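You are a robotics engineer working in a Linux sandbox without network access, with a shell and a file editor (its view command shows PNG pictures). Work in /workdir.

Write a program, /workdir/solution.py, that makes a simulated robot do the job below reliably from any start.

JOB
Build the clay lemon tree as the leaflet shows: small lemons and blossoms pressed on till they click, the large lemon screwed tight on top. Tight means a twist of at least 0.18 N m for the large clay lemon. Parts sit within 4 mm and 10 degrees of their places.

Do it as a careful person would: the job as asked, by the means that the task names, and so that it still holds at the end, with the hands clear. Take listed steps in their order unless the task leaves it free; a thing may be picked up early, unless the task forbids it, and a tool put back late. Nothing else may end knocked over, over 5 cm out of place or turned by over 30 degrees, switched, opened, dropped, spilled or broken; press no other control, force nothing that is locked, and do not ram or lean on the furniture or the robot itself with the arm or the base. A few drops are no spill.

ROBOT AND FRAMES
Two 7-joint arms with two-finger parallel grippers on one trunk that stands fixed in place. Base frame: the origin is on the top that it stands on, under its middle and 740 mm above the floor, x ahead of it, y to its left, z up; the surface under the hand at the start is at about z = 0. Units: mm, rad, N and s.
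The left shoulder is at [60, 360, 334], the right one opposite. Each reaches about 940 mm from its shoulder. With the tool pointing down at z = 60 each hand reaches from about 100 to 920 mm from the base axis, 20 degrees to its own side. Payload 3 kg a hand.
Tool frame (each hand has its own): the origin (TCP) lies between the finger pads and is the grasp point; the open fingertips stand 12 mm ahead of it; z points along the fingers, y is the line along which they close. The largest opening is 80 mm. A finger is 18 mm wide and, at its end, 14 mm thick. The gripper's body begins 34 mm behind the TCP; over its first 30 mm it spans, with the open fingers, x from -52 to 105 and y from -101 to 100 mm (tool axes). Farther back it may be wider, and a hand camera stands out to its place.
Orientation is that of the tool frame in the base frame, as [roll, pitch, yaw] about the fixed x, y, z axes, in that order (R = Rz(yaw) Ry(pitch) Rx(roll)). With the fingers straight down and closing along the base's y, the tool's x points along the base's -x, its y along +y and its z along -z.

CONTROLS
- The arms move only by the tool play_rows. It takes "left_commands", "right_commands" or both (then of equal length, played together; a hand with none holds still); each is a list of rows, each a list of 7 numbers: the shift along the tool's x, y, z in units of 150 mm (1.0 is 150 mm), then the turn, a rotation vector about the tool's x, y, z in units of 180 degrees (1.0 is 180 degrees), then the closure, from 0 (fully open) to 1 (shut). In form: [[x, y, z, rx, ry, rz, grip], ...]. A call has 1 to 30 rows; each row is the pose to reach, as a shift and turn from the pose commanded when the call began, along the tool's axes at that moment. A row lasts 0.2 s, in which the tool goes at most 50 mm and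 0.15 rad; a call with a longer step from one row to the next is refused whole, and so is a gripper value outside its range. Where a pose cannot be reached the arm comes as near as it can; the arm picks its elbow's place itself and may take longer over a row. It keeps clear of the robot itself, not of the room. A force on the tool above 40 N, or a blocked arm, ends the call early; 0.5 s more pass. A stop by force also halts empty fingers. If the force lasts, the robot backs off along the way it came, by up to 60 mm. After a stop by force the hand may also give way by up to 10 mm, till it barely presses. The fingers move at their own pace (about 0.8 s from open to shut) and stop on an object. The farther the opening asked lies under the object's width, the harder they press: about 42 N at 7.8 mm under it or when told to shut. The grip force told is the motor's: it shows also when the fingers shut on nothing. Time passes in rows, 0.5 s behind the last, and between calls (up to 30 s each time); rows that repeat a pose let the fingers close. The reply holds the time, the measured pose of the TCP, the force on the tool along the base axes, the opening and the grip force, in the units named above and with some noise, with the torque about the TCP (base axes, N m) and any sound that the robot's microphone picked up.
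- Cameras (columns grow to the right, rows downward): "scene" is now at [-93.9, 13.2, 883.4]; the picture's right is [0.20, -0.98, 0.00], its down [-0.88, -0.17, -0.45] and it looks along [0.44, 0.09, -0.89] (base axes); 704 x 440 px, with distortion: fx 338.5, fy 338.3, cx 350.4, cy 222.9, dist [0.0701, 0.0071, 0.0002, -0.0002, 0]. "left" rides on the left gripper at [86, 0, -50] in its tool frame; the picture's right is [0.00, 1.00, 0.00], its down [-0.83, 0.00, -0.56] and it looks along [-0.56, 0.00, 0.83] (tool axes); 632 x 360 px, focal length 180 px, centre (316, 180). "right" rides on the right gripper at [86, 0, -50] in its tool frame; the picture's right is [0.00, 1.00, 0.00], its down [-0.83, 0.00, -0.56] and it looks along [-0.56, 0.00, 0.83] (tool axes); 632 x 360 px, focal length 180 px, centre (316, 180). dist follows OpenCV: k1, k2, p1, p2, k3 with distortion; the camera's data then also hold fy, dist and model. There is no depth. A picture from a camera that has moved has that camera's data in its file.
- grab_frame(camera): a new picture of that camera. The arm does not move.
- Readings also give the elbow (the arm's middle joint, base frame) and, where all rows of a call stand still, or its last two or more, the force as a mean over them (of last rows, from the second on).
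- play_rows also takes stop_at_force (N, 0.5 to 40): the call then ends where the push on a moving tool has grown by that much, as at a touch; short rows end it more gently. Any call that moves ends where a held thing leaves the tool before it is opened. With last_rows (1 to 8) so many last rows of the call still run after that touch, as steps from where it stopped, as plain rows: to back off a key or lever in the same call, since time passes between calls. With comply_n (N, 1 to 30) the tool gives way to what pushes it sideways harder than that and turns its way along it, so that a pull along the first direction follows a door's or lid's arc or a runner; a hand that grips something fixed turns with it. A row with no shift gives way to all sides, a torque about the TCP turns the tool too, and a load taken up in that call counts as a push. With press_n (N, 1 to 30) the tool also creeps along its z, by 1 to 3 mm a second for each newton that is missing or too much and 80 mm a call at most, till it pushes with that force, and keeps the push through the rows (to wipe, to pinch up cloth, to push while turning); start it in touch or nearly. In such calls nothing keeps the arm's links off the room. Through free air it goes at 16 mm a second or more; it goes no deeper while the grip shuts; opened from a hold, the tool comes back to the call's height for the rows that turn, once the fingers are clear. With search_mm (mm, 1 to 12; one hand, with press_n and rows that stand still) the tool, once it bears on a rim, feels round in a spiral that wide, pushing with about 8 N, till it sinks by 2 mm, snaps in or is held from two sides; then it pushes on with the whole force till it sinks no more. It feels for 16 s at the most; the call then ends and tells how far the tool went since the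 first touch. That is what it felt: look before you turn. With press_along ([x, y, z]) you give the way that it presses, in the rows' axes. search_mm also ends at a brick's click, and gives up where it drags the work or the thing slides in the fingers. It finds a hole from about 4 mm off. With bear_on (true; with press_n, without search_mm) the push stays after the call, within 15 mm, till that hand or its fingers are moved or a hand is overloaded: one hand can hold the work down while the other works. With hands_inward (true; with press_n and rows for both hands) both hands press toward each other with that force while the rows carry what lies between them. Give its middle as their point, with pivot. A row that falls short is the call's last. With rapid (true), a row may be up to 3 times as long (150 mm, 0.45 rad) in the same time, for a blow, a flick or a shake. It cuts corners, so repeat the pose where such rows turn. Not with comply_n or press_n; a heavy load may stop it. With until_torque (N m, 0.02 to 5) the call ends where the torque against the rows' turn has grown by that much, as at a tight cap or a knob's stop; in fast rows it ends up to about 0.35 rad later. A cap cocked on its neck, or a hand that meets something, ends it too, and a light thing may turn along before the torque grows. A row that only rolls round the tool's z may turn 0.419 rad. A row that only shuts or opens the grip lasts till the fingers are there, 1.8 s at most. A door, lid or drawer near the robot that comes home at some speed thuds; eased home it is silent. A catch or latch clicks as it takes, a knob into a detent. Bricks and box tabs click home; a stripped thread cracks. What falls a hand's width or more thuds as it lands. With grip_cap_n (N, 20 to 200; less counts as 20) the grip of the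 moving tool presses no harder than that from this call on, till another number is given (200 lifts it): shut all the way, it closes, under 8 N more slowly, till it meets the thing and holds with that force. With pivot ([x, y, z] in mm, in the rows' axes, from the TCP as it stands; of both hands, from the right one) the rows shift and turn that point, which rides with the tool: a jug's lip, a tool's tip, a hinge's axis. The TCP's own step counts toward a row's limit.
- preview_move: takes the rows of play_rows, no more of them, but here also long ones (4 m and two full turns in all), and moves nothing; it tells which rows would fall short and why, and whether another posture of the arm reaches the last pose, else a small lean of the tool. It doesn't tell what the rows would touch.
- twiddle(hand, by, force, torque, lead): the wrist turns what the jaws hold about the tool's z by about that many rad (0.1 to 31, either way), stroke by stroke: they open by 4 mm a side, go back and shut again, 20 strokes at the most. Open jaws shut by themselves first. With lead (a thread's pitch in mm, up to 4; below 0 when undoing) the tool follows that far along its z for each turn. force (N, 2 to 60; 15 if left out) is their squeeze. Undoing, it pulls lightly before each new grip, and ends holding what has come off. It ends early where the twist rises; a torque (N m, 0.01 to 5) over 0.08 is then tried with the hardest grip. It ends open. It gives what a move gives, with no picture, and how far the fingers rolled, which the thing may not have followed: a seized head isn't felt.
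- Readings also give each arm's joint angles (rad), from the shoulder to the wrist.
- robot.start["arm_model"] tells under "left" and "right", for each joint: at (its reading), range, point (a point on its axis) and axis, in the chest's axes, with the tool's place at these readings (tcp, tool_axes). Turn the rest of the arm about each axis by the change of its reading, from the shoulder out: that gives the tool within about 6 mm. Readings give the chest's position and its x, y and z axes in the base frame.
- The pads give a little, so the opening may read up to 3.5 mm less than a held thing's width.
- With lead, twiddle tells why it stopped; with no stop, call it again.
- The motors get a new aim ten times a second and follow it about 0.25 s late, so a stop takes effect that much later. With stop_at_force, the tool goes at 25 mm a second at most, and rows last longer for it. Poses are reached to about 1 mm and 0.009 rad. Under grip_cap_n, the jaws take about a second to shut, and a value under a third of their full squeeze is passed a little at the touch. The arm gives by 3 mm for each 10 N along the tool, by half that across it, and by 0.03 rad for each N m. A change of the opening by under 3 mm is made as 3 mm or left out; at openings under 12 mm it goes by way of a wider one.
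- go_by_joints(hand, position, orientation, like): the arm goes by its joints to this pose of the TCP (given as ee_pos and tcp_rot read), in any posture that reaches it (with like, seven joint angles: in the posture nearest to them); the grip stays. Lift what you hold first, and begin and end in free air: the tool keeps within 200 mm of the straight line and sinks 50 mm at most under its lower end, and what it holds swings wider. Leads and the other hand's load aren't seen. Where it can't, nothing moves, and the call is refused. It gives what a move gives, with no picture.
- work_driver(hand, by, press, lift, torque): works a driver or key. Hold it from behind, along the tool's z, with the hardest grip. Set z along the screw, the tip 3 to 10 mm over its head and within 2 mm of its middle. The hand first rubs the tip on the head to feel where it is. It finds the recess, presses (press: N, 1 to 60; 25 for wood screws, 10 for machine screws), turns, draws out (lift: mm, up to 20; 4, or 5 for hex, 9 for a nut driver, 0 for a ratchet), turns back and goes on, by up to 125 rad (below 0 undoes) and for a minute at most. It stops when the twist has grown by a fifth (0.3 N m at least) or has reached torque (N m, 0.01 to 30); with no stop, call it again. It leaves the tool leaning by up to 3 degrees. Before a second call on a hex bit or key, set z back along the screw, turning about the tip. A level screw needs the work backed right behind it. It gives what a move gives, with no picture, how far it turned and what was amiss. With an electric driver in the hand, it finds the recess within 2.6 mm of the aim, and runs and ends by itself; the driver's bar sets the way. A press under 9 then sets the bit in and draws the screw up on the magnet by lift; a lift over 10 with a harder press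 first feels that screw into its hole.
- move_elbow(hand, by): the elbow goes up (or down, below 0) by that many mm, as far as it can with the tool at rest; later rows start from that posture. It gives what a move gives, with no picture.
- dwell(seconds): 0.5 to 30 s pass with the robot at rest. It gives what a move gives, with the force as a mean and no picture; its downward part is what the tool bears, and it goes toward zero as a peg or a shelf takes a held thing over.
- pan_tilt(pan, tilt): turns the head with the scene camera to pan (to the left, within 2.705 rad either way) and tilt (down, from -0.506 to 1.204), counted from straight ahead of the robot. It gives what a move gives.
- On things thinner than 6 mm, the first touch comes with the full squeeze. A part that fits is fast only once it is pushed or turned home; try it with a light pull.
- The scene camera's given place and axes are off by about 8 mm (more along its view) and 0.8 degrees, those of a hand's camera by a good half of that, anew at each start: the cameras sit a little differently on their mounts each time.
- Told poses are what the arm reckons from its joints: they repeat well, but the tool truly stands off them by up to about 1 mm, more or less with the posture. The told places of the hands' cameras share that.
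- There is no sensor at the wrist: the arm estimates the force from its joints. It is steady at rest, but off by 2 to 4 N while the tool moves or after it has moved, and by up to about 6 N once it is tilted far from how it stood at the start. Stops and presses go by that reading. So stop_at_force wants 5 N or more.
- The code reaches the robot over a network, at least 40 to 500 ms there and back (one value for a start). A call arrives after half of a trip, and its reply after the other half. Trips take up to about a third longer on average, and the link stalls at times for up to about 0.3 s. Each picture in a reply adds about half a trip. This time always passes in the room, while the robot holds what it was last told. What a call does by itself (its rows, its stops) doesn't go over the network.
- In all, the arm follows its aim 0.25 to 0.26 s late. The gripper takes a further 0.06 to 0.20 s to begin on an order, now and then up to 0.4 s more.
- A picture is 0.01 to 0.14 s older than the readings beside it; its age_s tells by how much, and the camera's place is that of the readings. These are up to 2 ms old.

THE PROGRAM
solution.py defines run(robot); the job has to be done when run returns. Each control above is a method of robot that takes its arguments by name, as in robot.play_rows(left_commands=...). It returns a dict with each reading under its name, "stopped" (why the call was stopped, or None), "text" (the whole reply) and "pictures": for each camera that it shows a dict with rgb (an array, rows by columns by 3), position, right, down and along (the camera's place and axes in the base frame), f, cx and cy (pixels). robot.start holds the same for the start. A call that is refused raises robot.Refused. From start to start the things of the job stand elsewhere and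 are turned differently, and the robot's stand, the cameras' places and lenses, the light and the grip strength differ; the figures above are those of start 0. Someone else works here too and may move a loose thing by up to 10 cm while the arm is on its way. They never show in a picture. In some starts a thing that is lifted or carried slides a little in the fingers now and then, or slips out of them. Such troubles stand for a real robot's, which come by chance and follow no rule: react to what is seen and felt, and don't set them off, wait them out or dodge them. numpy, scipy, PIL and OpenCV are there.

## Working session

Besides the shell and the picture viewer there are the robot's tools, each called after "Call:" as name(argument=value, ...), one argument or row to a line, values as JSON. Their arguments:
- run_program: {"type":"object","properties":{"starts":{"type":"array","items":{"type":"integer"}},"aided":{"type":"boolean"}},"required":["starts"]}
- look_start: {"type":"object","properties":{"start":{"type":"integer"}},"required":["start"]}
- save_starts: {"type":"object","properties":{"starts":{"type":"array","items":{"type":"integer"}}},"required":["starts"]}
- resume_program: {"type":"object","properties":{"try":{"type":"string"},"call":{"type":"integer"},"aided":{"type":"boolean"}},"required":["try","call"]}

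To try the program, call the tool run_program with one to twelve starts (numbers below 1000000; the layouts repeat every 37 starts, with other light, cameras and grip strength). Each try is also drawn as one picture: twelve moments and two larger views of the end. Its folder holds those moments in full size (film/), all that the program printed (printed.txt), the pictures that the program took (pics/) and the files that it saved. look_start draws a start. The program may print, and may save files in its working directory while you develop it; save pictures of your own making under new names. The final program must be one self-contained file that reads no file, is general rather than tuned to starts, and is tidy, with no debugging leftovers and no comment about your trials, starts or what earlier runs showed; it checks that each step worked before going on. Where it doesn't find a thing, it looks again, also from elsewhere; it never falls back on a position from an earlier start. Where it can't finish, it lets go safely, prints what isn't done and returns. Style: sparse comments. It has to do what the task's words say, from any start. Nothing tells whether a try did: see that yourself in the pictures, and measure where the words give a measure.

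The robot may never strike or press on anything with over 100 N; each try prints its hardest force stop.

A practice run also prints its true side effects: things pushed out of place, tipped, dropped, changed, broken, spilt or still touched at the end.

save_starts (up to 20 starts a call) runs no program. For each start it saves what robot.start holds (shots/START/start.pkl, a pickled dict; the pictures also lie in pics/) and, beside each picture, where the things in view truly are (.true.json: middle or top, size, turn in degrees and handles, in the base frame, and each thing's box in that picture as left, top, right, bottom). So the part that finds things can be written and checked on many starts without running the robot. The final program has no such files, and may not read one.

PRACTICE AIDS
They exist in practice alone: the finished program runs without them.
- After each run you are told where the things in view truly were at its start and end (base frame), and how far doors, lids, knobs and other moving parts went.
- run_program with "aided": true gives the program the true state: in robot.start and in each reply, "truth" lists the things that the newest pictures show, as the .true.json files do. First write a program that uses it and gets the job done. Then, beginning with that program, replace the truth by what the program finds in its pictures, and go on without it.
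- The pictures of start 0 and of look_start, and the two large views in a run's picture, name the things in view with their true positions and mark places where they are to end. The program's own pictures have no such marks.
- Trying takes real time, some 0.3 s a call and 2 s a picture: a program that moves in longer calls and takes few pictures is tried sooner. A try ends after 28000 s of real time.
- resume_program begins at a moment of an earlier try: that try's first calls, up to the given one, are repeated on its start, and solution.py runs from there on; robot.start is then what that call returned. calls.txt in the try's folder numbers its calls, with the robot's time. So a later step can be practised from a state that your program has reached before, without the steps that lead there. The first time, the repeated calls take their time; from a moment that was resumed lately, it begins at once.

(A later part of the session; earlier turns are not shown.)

```bash
cd /workdir && cat src/h_plan.py src/j_rig.py
```

```text
# ---------------------------------------------------------------- choosing grasps

@dataclass(eq=False)
class Goal:
    """Where a part is let go; it comes in along the way and may be spun about its axis by any of the spins."""
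    pose: Pose
    way: np.ndarray
    spins: np.ndarray
    cost: float = 0.0
    peg: int = None


@dataclass
class Option:
    """A tool pose, the way in from its approach pose, and the posture for that approach."""
    cost: float
    tool: Pose = None
    way: np.ndarray = None
    gap: float = 0.0
    part: Part = None
    goal: Goal = None
    width: float = 0.0
    leeway: float = 0.0
    arm: Arm = None
    q: np.ndarray = None

    @property
    def above(self):
        return self.tool.moved(-self.way)


NOTHING = Option(np.inf)
SPINS = np.arange(24) * np.pi / 12
FINE_SPINS = np.arange(48) * np.pi / 24
LEANS = deg([0, 15, -15, 30, -30, 45, -45, 60, -60, 75, -75, 90, -90])
ALL_LEANS = deg(np.arange(-165, 181, 15))
SOCKET = 15.0
LEAN_TOLL = {LEMON: 2.0, BLOSSOM: 4.0, BIG_BRANCH: 3.0, SMALL_BRANCH: 3.0, BIG_LEMON: 1.5, LONG_TRUNK: 1.0, SHORT_TRUNK: 1.0}
# How far the fingers stay short of the middle, and how much wider they open than the part, each with its cost.
DEPTHS = ((0, 0.0), (3, 0.7), (6, 1.5), (8.5, 4.0))
MARGINS = ((16, 0.0), (9, 1.0), (5, 4.0))


def way_gaps(arm, options, way, obstacles, load=NO_BALLS):
    """Least clearance of the hand on its way to each of the options; the load counts only at the way's beginning."""
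    p, R = np.array([c.tool.p for c in options]), np.array([c.tool.R for c in options])
    least = np.full(len(options), 1e3)
    for share in (0, 1, 0.2, 0.4, 0.7):
        live = least > -2
        if live.any():
            room = arm.hand_gaps((p - way * share)[live], R[live], options[0].gap, obstacles, load if share == 1 else NO_BALLS)
            least[live] = np.minimum(least[live], room)
    return least


def best_option(arm, candidates, obstacles, load=NO_BALLS, limit=np.inf):
    """The cheapest of the candidates that leaves the hand and the arm clear all the way in."""
    candidates = [replace(c, cost=c.cost + arm.distrust(c.tool)) for c in candidates if c.cost < limit]
    for gap in sorted({c.gap for c in candidates}):
        group = [c for c in candidates if c.gap == gap]
        least = way_gaps(arm, group, np.array([c.way for c in group]), obstacles, load)
        for c, room in zip(group, least):
            c.cost = c.cost + 0.06 * max(8 - room, 0) ** 2 if room > 1 else np.inf
    queue = sorted(candidates, key=lambda c: c.cost)
    best = NOTHING
    while queue and queue[0].cost + 0.7 < min(best.cost, limit):
        batch, queue = [c for c in queue[:16] if c.cost < limit], queue[16:]
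        for c, q, cost in zip(batch, *arm.postures([[c.above, c.tool] for c in batch], obstacles)):
            if c.cost + cost < min(best.cost, limit):
                best = replace(c, cost=c.cost + cost, arm=arm, q=q)
    return best


def easiest(arms, candidates, obstacles, limit=np.inf):
    return min((best_option(arm, candidates, obstacles, limit=limit) for arm in arms), key=lambda option: option.cost)


def pinch(points, across):
    """The middle between the places where jaws that close in that direction meet the points, and their opening then."""
    extent = points @ across
    contacts = [points[np.abs(extent - end) < 0.4].mean(0) for end in (extent.min(), extent.max())]
    return np.mean(contacts, 0), float(np.round(np.ptp(extent)))


def grasps(part, lean, spin=0.0, skew=0.0):
    """Ways to take the part with the tool leaning that much from its axis.

    The spin is counted from the twigs or petals. With a skew, the hand is turned about the vertical afterwards.
    """
    shape, height, width = part.shape, part.shape.waist, part.shape.width
    poses, spins = [level_frame(part.pose)], FINE_SPINS if part.lies else SPINS
    if shape.pegs:
        poses, spins, height = [part.pose], QUARTERS, 8 + 12 * np.cos(lean) + 9 * abs(np.sin(lean))
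    elif shape is BLOSSOM and np.cos(lean) < -0.3:
        height, width = 1.0, SOCKET
    elif shape is BLOSSOM and not part.lies:
        poses, spins = [part.pose], np.arange(10) * np.pi / 5
    elif shape in TRUNKS and not skew:
        poses.append(poses[0] @ Pose(Z * shape.height, DOWN))
    found = []
    for pose, about in itertools.product(poses, spins + spin):
        middle, R = pose @ (Z * height), turn(Z * skew) @ pose.R @ tool_axes(about, lean)
        if R[2, 2] > -0.4 or abs(R[2, 1]) > 0.55:
            continue
        if skew:
            middle, width = pinch(pose @ shape.points, R[:, 1])
        way, taken = -50 * unit(Z - R[:, 1] * R[2, 1]), part if shape is BLOSSOM else replace(part, pose=pose)
        for (back, shallow), (margin, narrow) in itertools.product(DEPTHS[:1] if shape.pegs else DEPTHS, MARGINS):
            cost, tool = 6 * abs(R[2, 1]) + shallow + narrow, Pose(middle - R[:, 2] * back, R)
            found.append(Option(cost, tool, way, width + margin, taken, width=width, leeway=0.3 * width if skew else 4.0))
    return found


def mounting_turns(part):
    """Cost, lean, spin and skew of the grasps in which the part can be put on the tree."""
    spins = [(0.0, 0)]
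    if part.shape.pegs:
        spins = [(0.0, spin) for spin in range(0, 90, 15)]
    elif part.shape is BLOSSOM and not part.lies:
        spins += [(1.5, 9), (1.5, -9), (2.5, 18)]
    return [(LEAN_TOLL[part.shape] * abs(lean) + 0.2 * (lean < 0) + cost, lean, deg(spin), 0.0) for lean in LEANS for cost, spin in spins]


def shifting_turns(part):
    """The same for all grasps that lift the part; those between the usual ones are tried last."""
    turns = [(cost, spin, 0) for cost, lean, spin, _ in mounting_turns(part) if not lean]
    if not part.lies:
        turns += [(6.0, deg(spin), 0) for spin in (5, -5)]
    else:
        awkward = 3.0 * (part.shape not in (LEMON, BIG_LEMON))
        turns += [((6.0 if skew % 30 else 3.0) + awkward * np.sin(deg(2 * skew)) ** 2, 0.0, skew) for skew in range(-75, 91, 15) if skew]
    return [(cost + rare, lean + deg(off), spin, deg(skew)) for lean in ALL_LEANS for cost, spin, skew in turns for rare, off in ((0, 0), (5, 7.5))]


def shove_option(part, gap, flip, bearing, length, askew, lean, roll, x, z):
    """A finger behind the part, to push it with the spot x, z of its face: the inner one if the hand is open."""
    yaw = bearing + askew - np.pi / 2
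    R = turn(heading(yaw) * roll) @ tool_axes(yaw + flip, lean)
    points, push = part.pose @ part.shape.points, R[:, 1] * np.cos(flip)
    rear = points[np.argmin(points @ push)]
    aim = (rear + part.pose @ (Z * part.shape.height / 2)) / 2
    p = aim + push * ((rear - aim) @ push + (gap / 2 - 4 if gap else -24)) - R @ (x, 0, z)
    cost = 15 * askew ** 2 + 10 * roll ** 2 + (x / 3) ** 2 + (max(z - 5, 0) / 3) ** 2 + 3 * (not gap)
    return Option(cost, Pose(p, R), -50 * Z, gap, replace(part, pose=part.pose.moved(heading(bearing) * length)))


def plan_shove(rig, part):
    """The best stroke that takes the part to a more open place without it or the hand meeting anything."""
    obstacles, cover, arm, found = rig.obstacles(part), part.balls + (0, 0, 3, 0), rig.arms[0], []

    def part_gaps(strokes):
        paths = [cover[:, :3] + strokes[:, None] * share for share in np.linspace(0, 1, 9)]
        return np.min([np.minimum((rig.room.distance(path) - cover[:, 3]).min(1), ball_gaps(path, cover[:, 3], obstacles)) for path in paths], 0)

    def costs_of(trials, gap, flip):
        options = [shove_option(part, gap, flip, *trial) for trial in trials.T]
        strokes = np.array([option.part.pose.p - part.pose.p for option in options])
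        shut = [replace(option, gap=min(gap, part.shape.width)) for option in options]
        room = np.minimum(way_gaps(arm, options, -50 * Z, obstacles), way_gaps(arm, shut, -strokes, obstacles))
        least = np.minimum(room, part_gaps(strokes) + allowance)
        costs = np.minimum(2 * rig.crowding(part.centre * (X + Y) + strokes, part), 50) + [option.cost for option in options]
        costs += 0.2 * np.maximum(6 - room, 0) ** 2 + 10 * np.maximum(2 - least, 0)
        found.extend(replace(option, cost=cost) for option, cost, spare in zip(options, costs, least) if spare > 1)
        return costs

    allowance = 4 - min(part_gaps(np.zeros((1, 3)))[0], 2)
    for gap, flip, bearing in itertools.product((OPEN, 0.0), (0, np.pi), QUARTERS):
        ranges = [(bearing - 0.8, bearing + 0.8), (35, 80), (-0.45, 0.45), (-1.05, 1.05), (-0.15, 0.35), (-10, 10), (0, 22)]
        differential_evolution(costs_of, ranges, (gap, flip), maxiter=25, popsize=10, polish=False, updating='deferred', vectorized=True)
    return easiest(rig.arms, found, np.vstack([obstacles, part.balls - (0, 0, 0, 3)]))


def placings(held, goals, gap):
    """Tool poses that bring the held part to the goals."""
    found = []
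    for goal in goals:
        for spin in goal.spins:
            pose = goal.pose @ Pose(R=turn(Z * spin))
            tool = pose @ held.pose.inv()
            if tool.R[2, 2] < 0.3 and abs(tool.R[2, 1]) < 0.35:
                found.append(Option(goal.cost + 3 * abs(tool.R[2, 1]), tool, goal.way, gap, replace(held, pose=pose), goal))
    return found


def plan_transfer(arms, part, goals, obstacles, turns, limit=np.inf):
    """The best grasp from which the same arm can bring the part to one of the goals with some room to spare."""
    around = np.vstack([obstacles, part.balls - (0, 0, 0, 4)])
    best = NOTHING
    for (cost, lean, spin, skew), arm in itertools.product(sorted(turns), sorted(arms, key=lambda a: norm(a.shoulder - part.centre))):
        spare = min(best.cost, limit) - cost
        if spare < 2:
            break
        pick = best_option(arm, grasps(part, lean, spin, skew), around, limit=spare - 2)
        if pick is not NOTHING:
            held = replace(part, pose=pick.tool.inv() @ pick.part.pose)
            place = best_option(arm, placings(held, goals, pick.width + 10), obstacles + (0, 0, 0, 1), held.balls, spare - pick.cost - 0.5)
            if place is not NOTHING:
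                best = replace(pick, cost=cost + pick.cost + place.cost)
    return best


def plan_view(arms, target, obstacles, earlier=()):
    """A close view of the target with a free line of sight, from a side not used in the earlier views."""
    sights = obstacles[norm(obstacles[:, :3] - target) > 30]
    best = NOTHING
    for arm in sorted(arms, key=lambda a: a.parked):
        candidates = []
        for distance, lean, yaw in itertools.product((150, 200, 270), deg([0, 25, 55, -25]), SPINS[::2]):
            tool = arm.aim(target, distance, yaw, lean)
            eye = tool @ arm.mount.p
            line = np.linspace(target, eye, 16)[None, 2:]
            cost = (distance - 150) / 30 + 4 * (lean - 0.2) ** 2 + 2 * (lean < 0) + arm.parked + 0.4 * np.clip(16 - ball_gaps(line, np.zeros(14), sights)[0], 0, 20)
            cost += sum(8 * max(0.9 - angle(eye - target, view.pose.p - target), 0) for view in earlier)
            candidates.append(Option(cost, tool, np.zeros(3), arm.gap))
        option = best_option(arm, candidates, obstacles + (0, 0, 0, 15), limit=best.cost)
        best = option if option.cost < best.cost else best
    return best

# ---------------------------------------------------------------- keeping track of the table

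SURVEY = [((480, 270), 420, 0, 0), ((300, 250), 350, 0, 25), ((330, 100), 410, 60, 0),
          ((350, 200), 390, -80, 10), ((200, 130), 400, -170, 5), ((180, 160), 380, -25, 50)]


class Rig:
    def __init__(self, robot):
        self.robot, self.state = robot, dict(robot.start)
        self.room = Room()
        self.loose, self.tree = [], []
        self.arms = [Arm(self, 'left'), Arm(self, 'right')]
        self.random = np.random.default_rng(1)

    def call(self, name, **arguments):
        try:
            reply = getattr(self.robot, name)(**arguments)
        except self.robot.Refused as refusal:
            raise NoWay(f'refused: {refusal}') from refusal
        self.state.update(reply)
        return reply

    def obstacles(self, but=None):
        return np.vstack([self.room.edges()] + [part.balls for part in self.loose + self.tree if part is not but])

    def overview(self):
        """Parks both arms and finds the room and the pot roughly, with the head's camera."""
        for arm in self.arms:
            arm.set_gap(OPEN)
            arm.line(Pose((400, arm.side * max(200, abs(arm.pose.p[1])), max(420, arm.pose.p[2])), DOWN))
        for arm in self.arms:
            arm.park()
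        self.call('pan_tilt', pan=0.0, tilt=1.15)
        view = View(self.robot.grab_frame(camera='scene')['pictures']['scene'])
        view.adjust(Pose(), white_balance([view]))
        self.room.corner = find_corner([view]) + (-20, 10, 0)
        self.room.pot = find_pot([view])

    def sweep(self, arm, vary):
        """Pictures of the arm's half of the table; with vary, from other places."""
        views = []
        arm.set_gap(OPEN)
        for (x, y), distance, yaw, lean in SURVEY:
            dx, dy, further, around = vary * self.random.uniform((-90, -90, -110, -40), (60, 150, 0, 40))
            target = np.array([x + dx, arm.side * (y + dy), 0])
            for rise in (0, 50, 100):
                tool = arm.aim(target, distance + further + rise, arm.side * deg(yaw + around), deg(lean))
                if arm.hand_gaps(tool.p[None], tool.R[None], OPEN, self.obstacles())[0] > 30:
                    with contextlib.suppress(NoWay):
                        arm.travel(tool)
                        views.append(arm.look())
                    break
        return views

    def calibrated_sweep(self, arm):
        views = []
        for attempt in range(4):
            views += self.sweep(arm, attempt > 0)
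            with contextlib.suppress(Trouble):
                arm.correction, doubt = calibrate(views)
                if doubt < 1.3:
                    arm.balance = white_balance(views)
                    for view in views:
                        view.adjust(arm.correction, arm.balance)
                    return views
        raise Trouble(f'the {arm.name} camera could not be calibrated')

    def measure(self):
        views = [view for arm in self.arms[::-1] for view in self.calibrated_sweep(arm)]
        self.room.corner = find_corner(views)
        self.room.leaflet = find_leaflet(views, self.room)
        self.survey(views)

    def survey(self, views=None):
        """Finds the pot, the boards and the parts that are not on the tree yet."""
        found, last_seen = [], self.loose
        for attempt in range(4):
            views = views or [view for arm in sorted(self.arms, key=lambda a: a.parked) for view in self.sweep(arm, attempt > 0)]
            if not attempt:
                self.locate_pot(views)
                self.room.boards = [board for board in find_boards(views, self.room) if board.score > 0.15]
            for view, part in itertools.product(views, self.tree):
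                for _, points in part.shape.pieces:
                    view.screen(part.pose @ points)
            found, views = find_parts(views, self.room, self.tree, found, last_seen), None
            self.loose = found + [part for part in last_seen if not any(overlap(part, p) for p in found)]
            if sum(part.score > SURE for part in found) + len(self.tree) == sum(KIT.values()):
                break
        self.loose = found
        for part in [part for part in found if part.score < SURE]:
            try:
                self.inspect(part)
            except Gone:
                self.loose.remove(part)

    def locate_pot(self, views):
        near = fit(self.room.pot, views, (8, 8, 0.5), 0.002, 0.2, (10, 7, 4, 2, 1.5), self.tree)
        pot = max(near, find_pot(views, self.tree), key=lambda p: p.score + 0.1 * (p is near))
        if pot.score < 0.15:
            raise Trouble('the pot was not found')
        self.move_pot(pot)

    def move_pot(self, pot):
        old = self.room.pot.pose
        pot.pose = pot.pose @ Pose(R=turn(Z * np.round((old.yaw - pot.pose.yaw) / QUARTERS[1]) * QUARTERS[1]))
        for part in self.tree:
            part.pose = pot.pose @ old.inv() @ part.pose
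        self.room.pot = pot

    def close_views(self, target, count=2, earlier=()):
        views = list(earlier)
        for _ in range(count + 3):
            option = plan_view(self.arms, target, self.obstacles(), views)
            if option is not NOTHING and option.arm.approach(option):
                views.append(option.arm.look())
            if option is NOTHING or len(views) == count:
                break
        return views

    def inspect(self, part):
        """Measures a loose part and its neighbours from close by, till it is clear how it lies."""
        for arm in self.arms:
            if arm.gap < 70:
                arm.set_gap(OPEN)
        others, views = [other for other in self.loose + self.tree if other is not part], []
        for count in (2, 3, 4):
            views = self.close_views(part.centre, count, views)
            if not views:
                return
            if part.shape.pegs:
                seen = fit(part, views, 3, 0.1, 0.1, (5, 3, 2, 1.5), nearby(part, others))
            else:
                spot = part.pose @ (Z * part.shape.height / 2) * (X + Y) + Z * (part.pose @ part.shape.points)[:, 2].min()
                seen = identify(part.shape, spot, views, others, [part.pose])
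            seen = settle(seen, views, self.room, nearby(seen, others))
            if seen.score < 0.3:
                raise Gone(f'the {part.shape.name} is not where it was')
            doubtful = part.shape in (LEMON, BIG_LEMON) and seen.lies and sum(end_vote(seen, view) for view in views) < 0.9
            if len(views) > 1 and not doubtful:
                break
        part.pose, part.score = seen.pose, seen.score
        for other in self.loose:
            if other is not part and norm(other.centre - part.centre) < 70:
                seen = fit(other, views, 2, 0.1, 0.2, (3, 2), [part])
                other.pose = seen.pose if seen.score > 0.4 else other.pose

    def crowding(self, spots, part):
        """The cost of having the part at each of the spots."""
        room = np.minimum(ball_gaps(spots[:, None] + Z * 15, np.zeros(1), self.obstacles(part)), self.room.wall_distance(spots + Z * 60) - 40)
        room -= part.shape.half[0]
        from_rod = norm((spots - self.room.pot.pose.p)[:, :2])
        from_arms = np.min([norm((spots - arm.shoulder)[:, :2]) for arm in self.arms], 0)
        cost = np.maximum(50 - room, 0) / 8 + np.maximum(240 - from_rod, 0) / 15 + np.maximum(280 - from_arms, 0) / 30
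        cost += np.maximum(160 - from_arms, 0) / 5 + np.maximum(200 - self.room.wall_distance(spots + Z * 160), 0) / 60
        return np.where((room > 8) & (spots[:, 0] > self.room.corner[0] + 120), cost, np.inf)

    def free_spots(self, part):
        """Open, flat places away from the tree, the nearest first."""
        spots = GRID[::5, ::5].reshape(-1, 3)
        spots = spots[(spots[:, 0] > 150) & (spots[:, 0] < 480) & (np.abs(spots[:, 1]) < 420)]
        spots = spots + Z * self.room.floor(spots)[:, None]
        ring = lathe([(part.shape.half[0] + 14, 0)], sides=12)
        flat = np.all(self.room.floor(spots[:, None] + ring) == spots[:, 2:], 1)
        cost = np.where(flat, self.crowding(spots, part) + norm(spots - part.centre) / 400 + self.random.uniform(0, 0.5, len(spots)), np.inf)
        chosen = []
        while len(chosen) < 4 and np.isfinite(cost.min()):
            chosen.append((spots[cost.argmin()], cost.min()))
            cost[norm(spots - chosen[-1][0]) < 90] = np.inf
        return chosen
```

```bash
cd /workdir && cat src/k_build.py
```

```text
# ---------------------------------------------------------------- building the tree

STEPS = [LONG_TRUNK, BIG_BRANCH] + [LEMON] * 4 + [BLOSSOM] * 4 + [LONG_TRUNK, SMALL_BRANCH] + [LEMON] * 4 + [SHORT_TRUNK, BIG_LEMON]
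# The tilts from which a part settles well when it is let go, each with its cost.
RESTING = {LEMON: ((0, 1), (90, 3)), BIG_LEMON: ((90, 0),), BIG_BRANCH: ((0, 0),), SMALL_BRANCH: ((0, 0),),
           BLOSSOM: ((0, 0), (12, 3), (70, 14), (85, 15), (100, 16)),
           LONG_TRUNK: ((0, 0), (15, 3), (90, 14)), SHORT_TRUNK: ((0, 0), (15, 1), (30, 3), (90, 14))}
PEG_HEIGHT, SQUARE_PART, THREAD_START, TWIST = 11.0, 170.0, 189.0, 0.3


def held_part(arm):
    return replace(arm.held, pose=arm.pose @ arm.held.pose)


def peg_pose(branch, index):
    """The seat of a level branch under the peg's tip, leaning outward as the branch does when it is pressed."""
    seat = branch.shape.pegs[index][1]
    tip = branch.pose @ (seat + Z * PEG_HEIGHT)
    return Pose((*tip[:2], branch.pose.p[2] + seat[2]), turn(np.cross(Z, unit(tip - branch.pose.p)) * deg(3)))


class Builder(Rig):
    def __init__(self, robot):
        super().__init__(robot)
        self.unseen = []

    @property
    def stack(self):
        return [part for part in self.tree if part.shape not in FRUIT]

    @property
    def top(self):
        return POT_TOP + sum(part.shape.height for part in self.stack)

    def goals(self, shape):
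        if shape in FRUIT:
            branch, colour = self.stack[-1], 'yellow' if shape is LEMON else 'white'
            taken = [part.seat for part in self.tree]
            return [Goal(peg_pose(branch, i), -45 * Z, SPINS, peg=i)
                    for i, (cup, _) in enumerate(branch.shape.pegs) if cup == colour and (branch, i) not in taken]
        heights = [THREAD_START] if shape is BIG_LEMON else sorted({max(self.top, z) for z in (168, 160, 150, 130, 105, 0)})
        return [Goal(self.room.pot.pose @ Pose(Z * z), Z * (z - ROD_TOP - 25), QUARTERS if shape.pegs else SPINS, (z - self.top) / 200 + 5 * (z > self.top + 75))
                for z in heights]

    def resting_goals(self, part):
        """Open places to put the part down: upright if it stands well, or else with its top towards an arm."""
        shape, goals = part.shape, []
        for spot, cost in self.free_spots(part):
            towards = min((arm.shoulder - spot for arm in self.arms), key=norm) * (X + Y)
            for tilt, extra in RESTING[shape] + ((np.degrees(part.tilt), 30),) * (not shape.pegs):
                for bearing in SPINS[::3] if tilt else [0.0]:
                    askew = 0.7 * abs(angle(heading(bearing), towards) - 0.8) * (tilt > 50)
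                    goals.append(Goal(rest_pose(shape, spot, tilt, bearing), -50 * Z, SPINS, cost + extra + askew))
        return goals

    # taking

    def go_to_best(self, plan):
        """Brings an arm to the approach pose of the best option that it can get to."""
        for _ in range(8):
            option = plan()
            if option is NOTHING:
                break
            if not option.arm.held and abs(option.arm.gap - option.gap) > 1:
                option.arm.set_gap(option.gap)
            if option.arm.approach(option):
                return option
        return NOTHING

    def go_to_goal(self, arm, goals):
        option = self.go_to_best(lambda: best_option(arm, placings(arm.held, goals, arm.width + 9), self.obstacles(), arm.load))
        if option is NOTHING:
            raise Trouble(f'the {arm.held.shape.name} cannot be brought to its place in this grasp')
        return option

    def pick(self, part, option):
        arm, view = option.arm, option.arm.look()
        seen = fit(option.part, [view], 0.4, 0.02, 0.05, (3, 2, 1.5), nearby(part, [p for p in self.loose if p is not part]))
        shift = seen.centre - option.part.centre
        if seen.score < (0.08 if part.shape is BLOSSOM else 0.2) or norm(shift) > 4 or part.lies and end_vote(seen, view) < -0.85:
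            raise Trouble(f'the {part.shape.name} does not lie as it did')
        tool = option.tool.moved(shift * (X + Y))
        if arm.line(tool, 10, 4, stop_at_force=8) and norm(arm.pose.p - tool.p) > 3:
            arm.failed.append(option.tool)
            arm.line(option.above, 15)
            raise Trouble(f'the fingers met something at the {part.shape.name}')
        arm.set_gap(0, grip_cap_n=35 if part.shape is LEMON else 25)
        if not -option.leeway < arm.gap - option.width < 2.5:
            arm.set_gap(option.gap)
            arm.line(option.above, 15)
            raise Trouble(f'the {part.shape.name} is not between the fingers')
        pose = arm.pose.inv() @ seen.pose
        across = (pose @ part.shape.pieces[0][1])[:, 1] if option.width in (part.shape.width, SOCKET) else (pose @ part.shape.points)[:, 1]
        arm.held, arm.width = Part(part.shape, pose.moved(-Y * (across.min() + across.max()) / 2)), arm.gap
        self.loose.remove(part)
        if arm.line(option.above, 15, stop_at_force=25):
            raise Trouble(f'the {part.shape.name} did not come up')
        return arm

    def check_hold(self, arm, view, keen=False):
        """Measures how the part sits in the fingers now. Of a round one, the camera sees only a slide across its sight."""
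        part = held_part(arm)
        if arm.gap < arm.width - 6:
            raise Trouble(f'the {part.shape.name} has slipped out')
        if part.shape.pegs:
            kept, slid = fit(part, [view], 0.2, 0.01, 0.01, (2, 1.5)), fit(part, [view], 2.0, 0.15, 0.1, (8, 6, 4, 2.5, 1.5))
            if slid.score > max(0.35, kept.score + (0 if keen else 0.15)):
                arm.held.pose = arm.pose.inv() @ slid.pose
            return
        slid = fit(part, [view], 3.0, 0.01, 0.03, (7, 4, 2.5, 1.5))
        across = unit(np.cross(part.centre - view.pose.p, arm.pose.R[:, 1]))
        slide = (slid.centre - part.centre) @ across
        if slid.score > 0.2 and (keen or abs(slide) > part.shape.width / 15):
            arm.held.pose = arm.pose.inv() @ part.pose.moved(across * slide)

    def release(self, arm, above):
        arm.set_gap(arm.width + 9)
        arm.held = None
        arm.line(arm.pose.moved(Z * (above.p - arm.pose.p)), 16)

    def put_down(self, arm):
        held = arm.held
        option = self.go_to_goal(arm, self.resting_goals(held_part(arm)))
        self.check_hold(arm, arm.look())
        tool = option.tool
        lowest = ((tool @ held.pose) @ held.shape.points)[:, 2].min() - self.room.floor(option.part.centre)
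        arm.line(tool.moved(-Z * (lowest + 0.5)), 5, stop_at_force=6)
        self.loose.append(held_part(arm))
        self.release(arm, option.above)

    def plan_shift(self, part):
        return plan_transfer(self.arms, part, self.resting_goals(part), self.obstacles(part), shifting_turns(part))

    def plan_mount(self, part, limit=np.inf):
        return plan_transfer(self.arms, part, self.goals(part.shape), self.obstacles(part), mounting_turns(part), limit)

    def shift_one(self, parts):
        """Puts the first of the parts that can be taken down where, and so that, it is easier to take."""
        for part in parts:
            if self.plan_shift(part) is not NOTHING:
                self.inspect(part)
                option = self.go_to_best(lambda: self.plan_shift(part))
                if option is not NOTHING:
                    self.put_down(self.pick(part, option))
                    return True
        return False

    def shove(self, part):
        """Pushes or rakes a part that cannot be grasped out of its corner."""
        option = self.go_to_best(lambda: plan_shove(self, part))
        if option is not NOTHING:
            arm = option.arm
            arm.failed.append(option.tool)
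            with contextlib.suppress(Trouble):
                if not arm.line(option.tool, 10, stop_at_force=8):
                    arm.set_gap(0, grip_cap_n=25)
                    arm.line(option.tool.moved(option.part.pose.p - part.pose.p), 4, stop_at_force=12)
            if arm.gap > 3:
                arm.set_gap(arm.gap + 14)
            part.pose = part.pose.moved((arm.pose.p - option.tool.p) * (X + Y))
            arm.rise(50)
            self.survey()

    def fetch(self, shape):
        """Takes a part of that shape in a grasp that brings it to the tree; rather than use an awkward one, it shifts the part first."""
        for limit in (13, 16) + (np.inf,) * 6:
            parts = sorted((p for p in self.loose if p.shape is shape), key=lambda p: p.tilt + (p.score < 0.35) + self.random.uniform(0, 0.3))
            if not parts:
                raise Trouble(f'no {shape.name} was found')
            part = next((p for p in parts if self.plan_mount(p, limit) is not NOTHING), parts[0])
            self.inspect(part)
            option = self.go_to_best(lambda: self.plan_mount(part, limit))
            if option is not NOTHING:
                return self.pick(part, option)
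            neighbours = sorted(nearby(part, [p for p in self.loose if p not in parts]), key=lambda p: norm(p.centre - part.centre))
            if limit < np.inf:
                self.shift_one([part])
            elif not self.shift_one([part] + [p for p in parts + neighbours if p is not part]):
                self.shove(part)
        raise Trouble(f'no grasp brings the {shape.name} to the tree')

    def clear_around_pot(self):
        """Moves parts away that the grown tree would make hard to take."""
        pot = self.room.pot.pose
        crown = place_balls(pot, balls(lathe([(75, 100), (70, 130), (46, 180)], sides=16), 18))
        for part in sorted(self.loose, key=lambda p: -norm(p.centre - pot.p)):
            if norm((part.centre - pot.p)[:2]) < 200 and part.shape is not BIG_BRANCH:
                candidates, obstacles = [c for lean in ALL_LEANS for c in grasps(part, lean)], self.obstacles(part)
                limit = min(easiest(self.arms, candidates, obstacles, 9).cost, 9) + 3
                if easiest(self.arms, candidates, np.vstack([obstacles, crown]), limit) is NOTHING:
                    self.shift_one([part])

    # mounting

    def check_tree(self, view, held=()):
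        """Measures the pot and the top branch again; a branch can tip and turn a little on the rod."""
        kept = fit(self.room.pot, [view], (0.15, 0.15, 0.05), 0.001, 0.003, (3, 2, 1.5), self.tree + list(held))
        moved = fit(self.room.pot, [view], (5, 5, 0.05), 0.001, 0.1, (9, 6, 4, 2, 1.5), self.tree + list(held))
        seen = moved if moved.score > max(kept.score + 0.15, 0.4) else kept
        if seen.score > 0.25:
            self.move_pot(seen)
        branch = next((part for part in self.tree[::-1] if part.shape.pegs), None)
        if branch:
            others = [part for part in self.tree if part is not branch] + list(held)
            seen = max((fit(replace(branch, pose=branch.pose.turned(Z * spin)), [view], (0.5, 0.5, 0.3), 0.06, 0.04, (6, 4, 2, 1.5), others)
                        for spin in deg([0, 9, -9])), key=lambda p: p.score)
        if seen.score < (0.2 if len(self.tree) < len(STEPS) - 2 else 0.1):
            raise Trouble('the tree has been moved')
        if branch:
            for part in self.tree:
                if part.seat[0] is branch:
                    part.pose = seen.pose @ branch.pose.inv() @ part.pose
            branch.pose = seen.pose

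    def line_up(self, arm, again):
        """Brings the held part over a goal, and tells the goal and the tool pose there after a last look."""
        shape = arm.held.shape
        for _ in range(3):
            goals = self.goals(shape)
            option = self.go_to_goal(arm, goals)
            view = arm.look()
            self.check_hold(arm, view, again)
            if arm.held.lies and end_vote(held_part(arm), view) < -0.85:
                arm.held = arm.held.flipped
                raise Trouble(f'the {shape.name} is held the wrong way round')
            self.check_tree(view, [held_part(arm)])
            goal = self.goals(shape)[goals.index(option.goal)]
            pose = goal.pose @ option.goal.pose.inv() @ option.part.pose
            if not shape.pegs:
                now = held_part(arm).pose.R
                pose = Pose(goal.pose.p, swing(now[:, 2], goal.pose.axis) @ now)
            tool = pose @ arm.held.pose.inv()
            if norm(tool.p - option.tool.p) < 5 and norm(turn_of(tool.R @ option.tool.R.T)) < 0.12:
                return goal, tool
        raise Trouble(f'the {shape.name} cannot be brought to the tree in this grasp')

    def lower(self, arm, tool, depth):
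        """Lowers the held part from over a tip, that high above the tool pose, till it is there or bears on something."""
        arm.heard = ''
        if arm.line(tool.moved(Z * (depth + 5)), 12, 1.0, stop_at_force=10):
            raise Trouble(f'the {arm.held.shape.name} met something over the tree')
        arm.line(tool, 4, stop_at_force=6)

    def press_on(self, arm):
        shape, branch = arm.held.shape, self.stack[-1]
        for again in (False, True, True):
            goal, tool = self.line_up(arm, again)
            seat, above = branch.shape.pegs[goal.peg][1], tool.moved(-goal.way)
            self.lower(arm, tool, (branch.pose @ seat - goal.pose.p)[2] + PEG_HEIGHT)
            arm.push(-Z, 9, 5)
            if arm.pose.p[2] > tool.p[2] + 2.5:
                arm.push(-Z, 9, 2, search_mm=4)
            for force in (13, 18, 23, 28):
                off = arm.pose.p - tool.p
                if 'snap' in arm.heard or norm(off[:2]) > 6 or not -14 < off[2] < 4 or arm.push(-Z, force, 8)['stopped']:
                    break
            if 'snap' not in arm.heard:
                deepest = arm.pose
                arm.line(deepest.moved(Z * 20), 15)
                if 'snap' in arm.heard:
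                    arm.line(deepest, 4, stop_at_force=6)
            if 'snap' in arm.heard:
                spin = held_part(arm).pose.R
                self.tree.append(Part(shape, Pose(branch.pose @ seat, swing(spin[:, 2], branch.pose.axis) @ spin), seat=(branch, goal.peg)))
                return self.release(arm, above)
            arm.line(above, 16, stop_at_force=20)
        raise Trouble(f'the {shape.name} did not click')

    def slide_on(self, arm):
        shape = arm.held.shape
        for again in (False, True, True):
            goal, tool = self.line_up(arm, again)
            self.lower(arm, tool, ROD_TOP - goal.pose.p[2])
            threaded = tool.p[2] + max(4, SQUARE_PART - goal.pose.p[2])
            if arm.pose.p[2] > tool.p[2] + 4:
                arm.line(tool, 3, stop_at_force=7)
            if arm.pose.p[2] > threaded:
                arm.push(-Z, 9, 2, search_mm=4)
            if arm.pose.p[2] < threaded and norm((arm.pose.p - tool.p)[:2]) < 6:
                for _ in range(3):
                    if arm.pose.p[2] > tool.p[2] + 10:
                        arm.line(arm.pose.moved(Z * (tool.p - arm.pose.p)), 4, stop_at_force=7)
                spin, height = held_part(arm).pose.R, THREAD_START if shape is BIG_LEMON else self.top
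                self.tree.append(Part(shape, Pose(self.room.pot.pose.p + Z * height, swing(spin[:, 2], Z) @ spin)))
                return self.release(arm, tool.moved(-goal.way))
            arm.rise((tool.p - goal.way - arm.pose.p)[2], stop_at_force=20)
        raise Trouble(f'the {shape.name} did not go on the rod')

    def push_home(self, seen):
        """Takes hold of the newest part of the tree where it is seen to hang, and pushes it down."""
        candidates, obstacles = [c for lean in LEANS for c in grasps(seen, lean)], self.obstacles(self.tree[-1])
        option = self.go_to_best(lambda: easiest(self.arms, candidates, obstacles))
        if option is not NOTHING:
            arm = option.arm
            if not arm.line(option.tool, 10, stop_at_force=8):
                arm.set_gap(0, grip_cap_n=30)
                arm.push(-Z, 25 if seen.shape in FRUIT else 8, 12)
                arm.set_gap(option.gap)
            arm.line(option.above, 16)

    def in_place(self, views=()):
        """Whether the newest part of the tree is seen in its place; one that hangs too high is pushed home."""
        part, others = self.tree[-1], self.tree[:-1] + [self.room.pot]
        rises = (0, 7) if part.shape in FRUIT + (BIG_LEMON,) else np.arange(0, ROD_TOP - part.pose.p[2], 8)
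        guesses = [part.pose.moved(Z * rise).turned(Z * spin) for rise in rises for spin in deg([0, 24, 48] if part.shape is BLOSSOM else [0])]
        for attempt in range(4):
            views = views if views and not attempt else self.close_views(part.centre)
            fits = [fit(replace(part, pose=pose), views, 1.2, 0.06, 0.1, (4, 2.5, 1.5), others) for pose in guesses]
            seen = max(fits, key=lambda p: p.score + 0.08 * (p is fits[0]))
            if seen.score > 0.2 and norm(seen.centre - part.centre) < 3.5:
                part.pose = seen.pose if part.shape.pegs else part.pose
                return True
            if attempt and seen.score > 0.3:
                self.push_home(seen)
        return False

    def confirm(self, arm):
        """Sees that the newest part stayed on the tree; if it is not seen there, it is looked for elsewhere."""
        with contextlib.suppress(Trouble):
            view = arm.look()
            if not self.tree[-1].shape.pegs:
                self.check_tree(view)
            if self.in_place([view]):
                return
        part, pot = self.tree.pop(), self.room.pot.pose
        self.loose.append(part)
        self.free_hands()
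        self.survey()
        part.pose = self.room.pot.pose @ pot.inv() @ part.pose
        self.loose = [other for other in self.loose if other.shape is not part.shape or norm((other.centre - part.centre)[:2]) > 15]
        if sum(other.shape is part.shape for other in self.loose + self.tree) == KIT[part.shape]:
            raise Trouble(f'the {part.shape.name} did not stay on the tree')
        self.tree.append(part)
        if not self.in_place():
            self.unseen.append(part.shape.name)

    def tighten(self):
        lemon = self.tree[-1]
        for _ in range(3):
            candidates = [Option(0.0, Pose(lemon.pose.p + Z * 35, tool_axes(spin)), -50 * Z, BIG_LEMON.width + 14) for spin in SPINS]
            option = self.go_to_best(lambda: easiest(self.arms, candidates, self.obstacles(lemon)))
            if option is NOTHING:
                break
            arm = option.arm
            arm.heard = ''
            if not arm.line(option.tool, 10, stop_at_force=8):
                for _ in range(6):
                    reply = arm.call('twiddle', hand=arm.name, by=12.0, force=15, torque=TWIST, lead=0.8)
                    if reply['stopped']:
                        break
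                arm.set_gap(option.gap)
            arm.rise(50)
            if 'torque asked for' in arm.heard:
                lemon.pose.p[2] = self.top - BIG_LEMON.height
                return self.confirm(arm)
        raise Trouble('the large lemon did not get tight')

    # the whole job

    def free_hands(self):
        for arm in self.arms:
            if arm.held and arm.gap < arm.width - 6:
                arm.held = None
            for _ in range(4):
                if not arm.parked and arm.gaps(arm.q[None], self.obstacles())[0] < 10:
                    arm.rise(25, stop_at_force=15)
            if arm.held:
                self.put_down(arm)

    def persist(self, action, *arguments):
        for attempt in range(10):
            try:
                if attempt:
                    self.free_hands()
                    self.survey()
                return action(*arguments)
            except Trouble as trouble:
                print(f'Trying again: {trouble}')
        raise Trouble('too many tries failed')

    def add(self, shape, count):
        if len(self.tree) < count:
            arm = self.fetch(shape)
            (self.press_on if shape in FRUIT else self.slide_on)(arm)
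            self.confirm(arm)

    def build(self):
        self.overview()
        self.measure()
        for count, shape in enumerate(STEPS, 1):
            if shape is BIG_BRANCH:
                self.persist(self.clear_around_pot)
            self.persist(self.add, shape, count)
        self.persist(self.tighten)


def run(robot):
    builder = Builder(robot)
    try:
        builder.build()
        print(f'Not seen in place: {", ".join(builder.unseen)}.' if builder.unseen else 'The lemon tree is built.')
    except Trouble as trouble:
        left = [shape.name for shape in STEPS[len(builder.tree):]] + ['tightening the large lemon']
        print(f'Not finished: {trouble}. Still to do: {", ".join(left)}.')
        with contextlib.suppress(Trouble):
            builder.free_hands()
    for arm in builder.arms:
        with contextlib.suppress(Trouble):
            arm.park()
```

Call:
run_program(
  starts=[41,29],
  aided=true,
)

```text
start 41: the program ran to its end; ended at 999 s after 460 calls; force stops 0; side effects: none; picture: runs/039_start41/film.png
truly, at the start (base frame, mm): majolica pot middle [358.0, 79.0, 100.0], turned 162.0 degrees; long trunk piece middle [242.0, 303.0, 27.0], turned 64.0 degrees; long trunk piece middle [312.0, 428.0, 27.0], turned 97.0 degrees; short trunk piece middle [255.0, 374.0, 18.0], turned 106.0 degrees; large leafy branch middle [368.0, 308.0, 19.0], turned -91.0 degrees; small leafy branch middle [418.0, -306.0, 19.0], turned -66.0 degrees; small clay lemon middle [270.0, -120.0, 31.0], turned -90.0 degrees; small clay lemon middle [310.0, -187.0, 24.0], turned -14.0 degrees; small clay lemon middle [302.0, -244.0, 25.0], turned -92.0 degrees; small clay lemon middle [300.0, -296.0, 25.0], turned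 143.0 degrees; white clay blossom middle [190.0, -94.0, 20.0], turned -107.0 degrees; white clay blossom middle [145.0, -189.0, 11.0], turned -80.0 degrees; white clay blossom middle [212.0, -236.0, 20.0], turned -90.0 degrees; white clay blossom middle [161.0, -281.0, 10.0], turned 125.0 degrees; small clay lemon middle [349.0, -108.0, 25.0], turned 173.0 degrees; small clay lemon middle [440.0, -181.0, 25.0], turned -144.0 degrees
truly, at the end (base frame, mm): majolica pot middle [358.0, 79.0, 100.0], turned 162.0 degrees; long trunk piece middle [242.0, 303.0, 27.0], turned 64.0 degrees; long trunk piece middle [358.0, 79.0, 78.0], turned 50.0 degrees; short trunk piece middle [255.0, 374.0, 18.0], turned 106.0 degrees; large leafy branch middle [358.0, 79.0, 106.0], turned -108.0 degrees; small leafy branch middle [418.0, -306.0, 19.0], turned -66.0 degrees; small clay lemon middle [270.0, -120.0, 31.0], turned -90.0 degrees; small clay lemon middle [310.0, -187.0, 24.0], turned -14.0 degrees; small clay lemon middle [302.0, -244.0, 25.0], turned -92.0 degrees; small clay lemon middle [300.0, -296.0, 25.0], turned 143.0 degrees; white clay blossom middle [429.0, 56.0, 116.0], turned -57.0 degrees; white clay blossom middle [381.0, 149.0, 116.0], turned -153.0 degrees; white clay blossom middle [336.0, 8.0, 116.0], turned 1.0 degrees; white clay blossom middle [288.0, 102.0, 116.0], turned 69.0 degrees; small clay lemon middle [349.0, -108.0, 25.0], turned 173.0 degrees; small clay lemon middle [440.0, -181.0, 25.0], turned -144.0 degrees
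Trying again: the blossom is not between the fingers
The lemon tree is built.
real 1210 cpu 256 calls 459 looks 88 []

start 29: the program ran to its end; ended at 807 s after 449 calls; force stops 0; side effects: none; picture: runs/039_start29/film.png
truly, at the start (base frame, mm): majolica pot middle [299.0, 77.0, 100.0], turned -154.0 degrees; long trunk piece middle [353.0, 460.0, 18.0], turned 39.0 degrees; long trunk piece middle [242.0, 309.0, 27.0], turned 64.0 degrees; short trunk piece middle [218.0, 458.0, 9.0], turned 123.0 degrees; large leafy branch middle [368.0, 303.0, 19.0], turned -90.0 degrees; small leafy branch middle [392.0, -322.0, 19.0], turned 45.0 degrees; small clay lemon middle [270.0, -120.0, 31.0], turned -90.0 degrees; small clay lemon middle [295.0, -181.0, 24.0], turned -39.0 degrees; small clay lemon middle [270.0, -236.0, 31.0], turned -90.0 degrees; small clay lemon middle [270.0, -294.0, 31.0], turned -90.0 degrees; white clay blossom middle [199.0, -86.0, 20.0], turned 102.0 degrees; white clay blossom middle [212.0, -178.0, 20.0], turned -90.0 degrees; white clay blossom middle [203.0, -222.0, 20.0], turned 171.0 degrees; white clay blossom middle [170.0, -289.0, 10.0], turned 93.0 degrees; small clay lemon middle [341.0, -102.0, 25.0], turned 119.0 degrees; small clay lemon middle [365.0, -205.0, 25.0], turned 141.0 degrees
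truly, at the end (base frame, mm): majolica pot middle [299.0, 77.0, 100.0], turned -154.0 degrees; long trunk piece middle [353.0, 460.0, 18.0], turned 39.0 degrees; long trunk piece middle [299.0, 78.0, 78.0], turned 105.0 degrees; short trunk piece middle [218.0, 458.0, 9.0], turned 123.0 degrees; large leafy branch middle [299.0, 77.0, 106.0], turned -64.0 degrees; small leafy branch middle [392.0, -322.0, 19.0], turned 45.0 degrees; small clay lemon middle [270.0, -120.0, 31.0], turned -90.0 degrees; small clay lemon middle [295.0, -181.0, 24.0], turned -39.0 degrees; small clay lemon middle [270.0, -236.0, 31.0], turned -90.0 degrees; small clay lemon middle [271.0, -294.0, 31.0], turned -90.0 degrees; white clay blossom middle [233.0, 45.0, 116.0], turned 36.0 degrees; white clay blossom middle [331.0, 10.0, 116.0], turned -90.0 degrees; white clay blossom middle [366.0, 109.0, 116.0], turned -159.0 degrees; white clay blossom middle [267.0, 144.0, 116.0], turned -154.0 degrees; small clay lemon middle [324.0, -258.0, 24.0], turned -120.0 degrees; small clay lemon middle [365.0, -205.0, 25.0], turned 141.0 degrees
Trying again: the blossom does not lie as it did
The lemon tree is built.
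real 954 cpu 162 calls 448 looks 85 []
```

```bash
cd /workdir; cat dev/sum.sh; cat dev/lg.sh; sh dev/sum.sh 039; grep -n "shove" runs/039_start*/log.txt | head
```

```text
# sum.sh RUN : the troubles of each try of a run
for d in /workdir/runs/$1_*; do echo "== $(basename $d)"; grep "^ *[0-9]* *! add\|! tighten\|! clear\|! free_hands\|BAD\|FAILED\|limit at\|blocked\|thud\|pop\|left the tool\|push_home\|Error" $d/log.txt | sed "s/ \+/ /g; s/'//g; s/play_rows //; s/ h-\?[0-9]* y-\?[0-9.]*//; s/small lemon/sl/; s/Trouble//; s/; the commanded.*//; s/ x([-0-9. ]*)//; s/(the readings.*//" | cut -c1-150 | head -${2:-14}; done
# lg.sh RUN from to : compact log
awk -v a=$2 -v b=$3 '$1>=a && $1<=b' /workdir/runs/$1*/log.txt | grep -v "^ *[0-9]* \{5,\}[a-z]* \?[a-z]*\( piece\)\?(" | grep -v "> pick\|> line_up\|> press_on\|> slide_on\|> confirm\|> inspect\|check_tree v[0-9]* pot\|stop_at_force': 25\|stop_at_force': 10" | sed "s/play_rows //; s/stopped in row [0-9]* ([a-z]* hand)://; s/'//g; s/ \+/ /g; s/ ray [-0-9.]*//; s/ x([-0-9. ]*)//; s/ h-\?[0-9]* y-\?[0-9.]*//; s/small lemon/sl/; s/large branch/LB/; s/small branch/SB/; s/ piece//; s/check_//; s/stop_at_force/saf/; s/the \(left\|right\) tool went since the first touch/went/" | cut -c1-${4:-170}
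== 039_start29
 103 truth held err(-5.2 -0.1 -0.4) dtilt -1 BAD
 152 ! add (the blossom does not lie as it did)
 245 truth held err(-0.9 -0.2 -2.4) dtilt 0 BAD
 309 approach opt[left c1.8 (162 -256 80) z(-0.00 -0.42 -0.91) g80] FAILED
 317 < inspect v59 blossom(177.3 -289.2 5.9) t53 s0.52 err(1.1 -0.2 -2.3) dtilt 17 BAD
 325 < inspect v61 blossom(177.1 -289.3 6.2) t51 s0.53 err(1.1 -0.4 -2.8) dtilt 19 BAD
 333 < inspect v63 blossom(177.0 -289.3 6.0) t51 s0.52 err(1.2 -0.3 -2.6) dtilt 19 BAD
 338 approach opt[left c26.1 (167 -286 25) z(-0.62 -0.21 -0.76) g44 lean90] FAILED
 349 < inspect v65 blossom(177.2 -289.3 6.0) t51 s0.52 err(1.0 -0.2 -2.5) dtilt 19 BAD
 353 approach opt[left c12.4 (166 -266 23) z(-0.61 -0.13 -0.78) g80 lean89] FAILED
== 039_start41
 178 truth held err(2.9 0.4 -0.1) dtilt 0 BAD
 383 ! add (the blossom is not between the fingers)
runs/039_start29/log.txt:248: 349  > shove blossom(177.2 -289.3 6.0) t51 h176 y177.0 s0.52
runs/039_start41/log.txt:214: 303  > shove blossom(169.6 -283.3 6.3) t68 h164 y159.6 s0.70
```

```bash
cd /workdir && sh dev/lg.sh 039_start29 300 420 190; echo; sh dev/lg.sh 039_start41 300 420 190
```

```text
 301 REFUSED go_by_joints it found no way there; nothing left (0.63 0.61 0.66 2.13 -1.09 0.19 -2.53) (0.75 0.69 0.53 2.06 -1.22 0.15 -2.42)
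 302 REFUSED go_by_joints it found no way there; nothing left (0.63 0.61 0.66 2.13 -1.09 0.19 -2.53) (0.69 0.65 0.60 2.10 -1.15 0.17 -2.47)
 304 REFUSED go_by_joints it found no way there; nothing left (0.61 0.25 0.42 2.40 -0.88 -0.38 -2.90) (0.76 0.69 0.52 2.06 -1.21 0.15 -2.42)
 306 REFUSED go_by_joints it found no way there; nothing left (0.67 0.48 0.48 2.22 -1.12 -0.10 -2.59) (0.76 0.69 0.52 2.06 -1.21 0.15 -2.42)
 308 REFUSED go_by_joints it found no way there; nothing left (0.71 0.59 0.51 2.14 -1.19 0.02 -2.48) (0.76 0.69 0.52 2.06 -1.21 0.15 -2.42)
 309 approach opt[left c1.8 (162 -256 80) z(-0.00 -0.42 -0.91) g80] FAILED
 317 < inspect v59 blossom(177.3 -289.2 5.9) t53 s0.52 err(1.1 -0.2 -2.3) dtilt 17 BAD
 325 < inspect v61 blossom(177.1 -289.3 6.2) t51 s0.53 err(1.1 -0.4 -2.8) dtilt 19 BAD
 333 < inspect v63 blossom(177.0 -289.3 6.0) t51 s0.52 err(1.2 -0.3 -2.6) dtilt 19 BAD
 338 approach opt[left c26.1 (167 -286 25) z(-0.62 -0.21 -0.76) g44 lean90] FAILED
 349 < inspect v65 blossom(177.2 -289.3 6.0) t51 s0.52 err(1.0 -0.2 -2.5) dtilt 19 BAD
 349 > shove blossom(177.2 -289.3 6.0) t51 s0.52
 353 approach opt[left c12.4 (166 -266 23) z(-0.61 -0.13 -0.78) g80 lean89] FAILED
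 355 approach opt[left c16.5 (171 -267 24) z(-0.60 -0.06 -0.80) g80 lean88] 
 356 . l {saf: 8} (170.7 -266.5 24.1) F (-1 2 1) gap 80.1
 357 . l {grip_cap_n: 25} (170.6 -266.7 24.9) F (-3 2 4) gap 24.9
 358 . l {saf: 12} (162.1 -190.5 24.7) F (-0 -3 7) gap 24.9
 361 > survey
 404 fit locate_pot v77 pot(299.7 77.4 -0.0) t0 s0.56 d (0.3 -0.2 0.3) rot (0.0 0.0 -0.0)
 404 < survey v77 (-102.0 651.0 0.0) (-240 208) pot(299.7 77.4 -0.0) t0 s0.56 [(3.3 0.4 2.2), (-1.7 -0.3 -0.7)]
 413 < inspect v79 blossom(171.0 -200.2 6.3) t68 s0.70 err(-0.4 -0.3 -0.2) dtilt 1
 417 approach opt[left c18.9 (157 -190 22) z(-0.21 -0.17 -0.96) g37 lean75] 
 419 fit pick v80 blossom(170.8 -200.3 6.2) t67 s0.55 d (-0.2 -0.0 0.1) rot (0.4 0.3 -0.3)
 420 . l {saf: 8} (156.6 -190.3 21.3) F (-1 0 2) gap 37.0

 303 < inspect v53 blossom(169.6 -283.3 6.3) t68 s0.70 err(0.8 -0.3 -0.2) dtilt 0
 303 > shove blossom(169.6 -283.3 6.3) t68 s0.70
 306 approach opt[left c12.4 (157 -256 19) z(-0.36 -0.11 -0.93) g80 lean-86] 
 307 . l {saf: 8} (156.7 -255.6 18.4) F (-2 -1 3) gap 80.0
 308 . l {grip_cap_n: 25} (156.8 -255.5 18.5) F (-2 -1 3) gap 28.2
 309 . l {saf: 12} (135.5 -193.5 18.5) F (-1 -2 2) gap 28.2
 312 > survey
 355 fit locate_pot v65 pot(358.0 79.5 -0.2) t0 s0.56 d (0.7 0.5 0.2) rot (0.1 0.2 0.0)
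 355 < survey v65 (-102.0 651.0 0.0) (-177 271) pot(358.0 79.5 -0.2) t0 s0.56 [(-1.0 0.3 -0.3), (2.2 -2.8 0.5)]
 364 < inspect v67 blossom(147.2 -200.3 6.3) t68 s0.68 err(0.4 -0.3 -0.2) dtilt 0
 372 < inspect v69 blossom(147.1 -200.5 6.3) t68 s0.67 err(0.5 -0.1 -0.2) dtilt 0
 377 approach opt[left c21.1 (130 -189 24) z(0.16 -0.41 -0.90) g45 lean-48] 
 379 fit pick v70 blossom(147.3 -200.6 6.0) t68 s0.69 d (0.2 -0.2 -0.1) rot (0.2 0.4 0.1)
 380 . l {saf: 8} (130.1 -189.1 24.5) F (-1 0 1) gap 45.0
 381 . l {grip_cap_n: 25} (129.6 -189.5 25.5) F (-2 0 5) gap 6.2
 383 ! pick Trouble(the blossom is not between the fingers)
 383 ! add Trouble(the blossom is not between the fingers)
 383 > free_hands
 383 > survey
```

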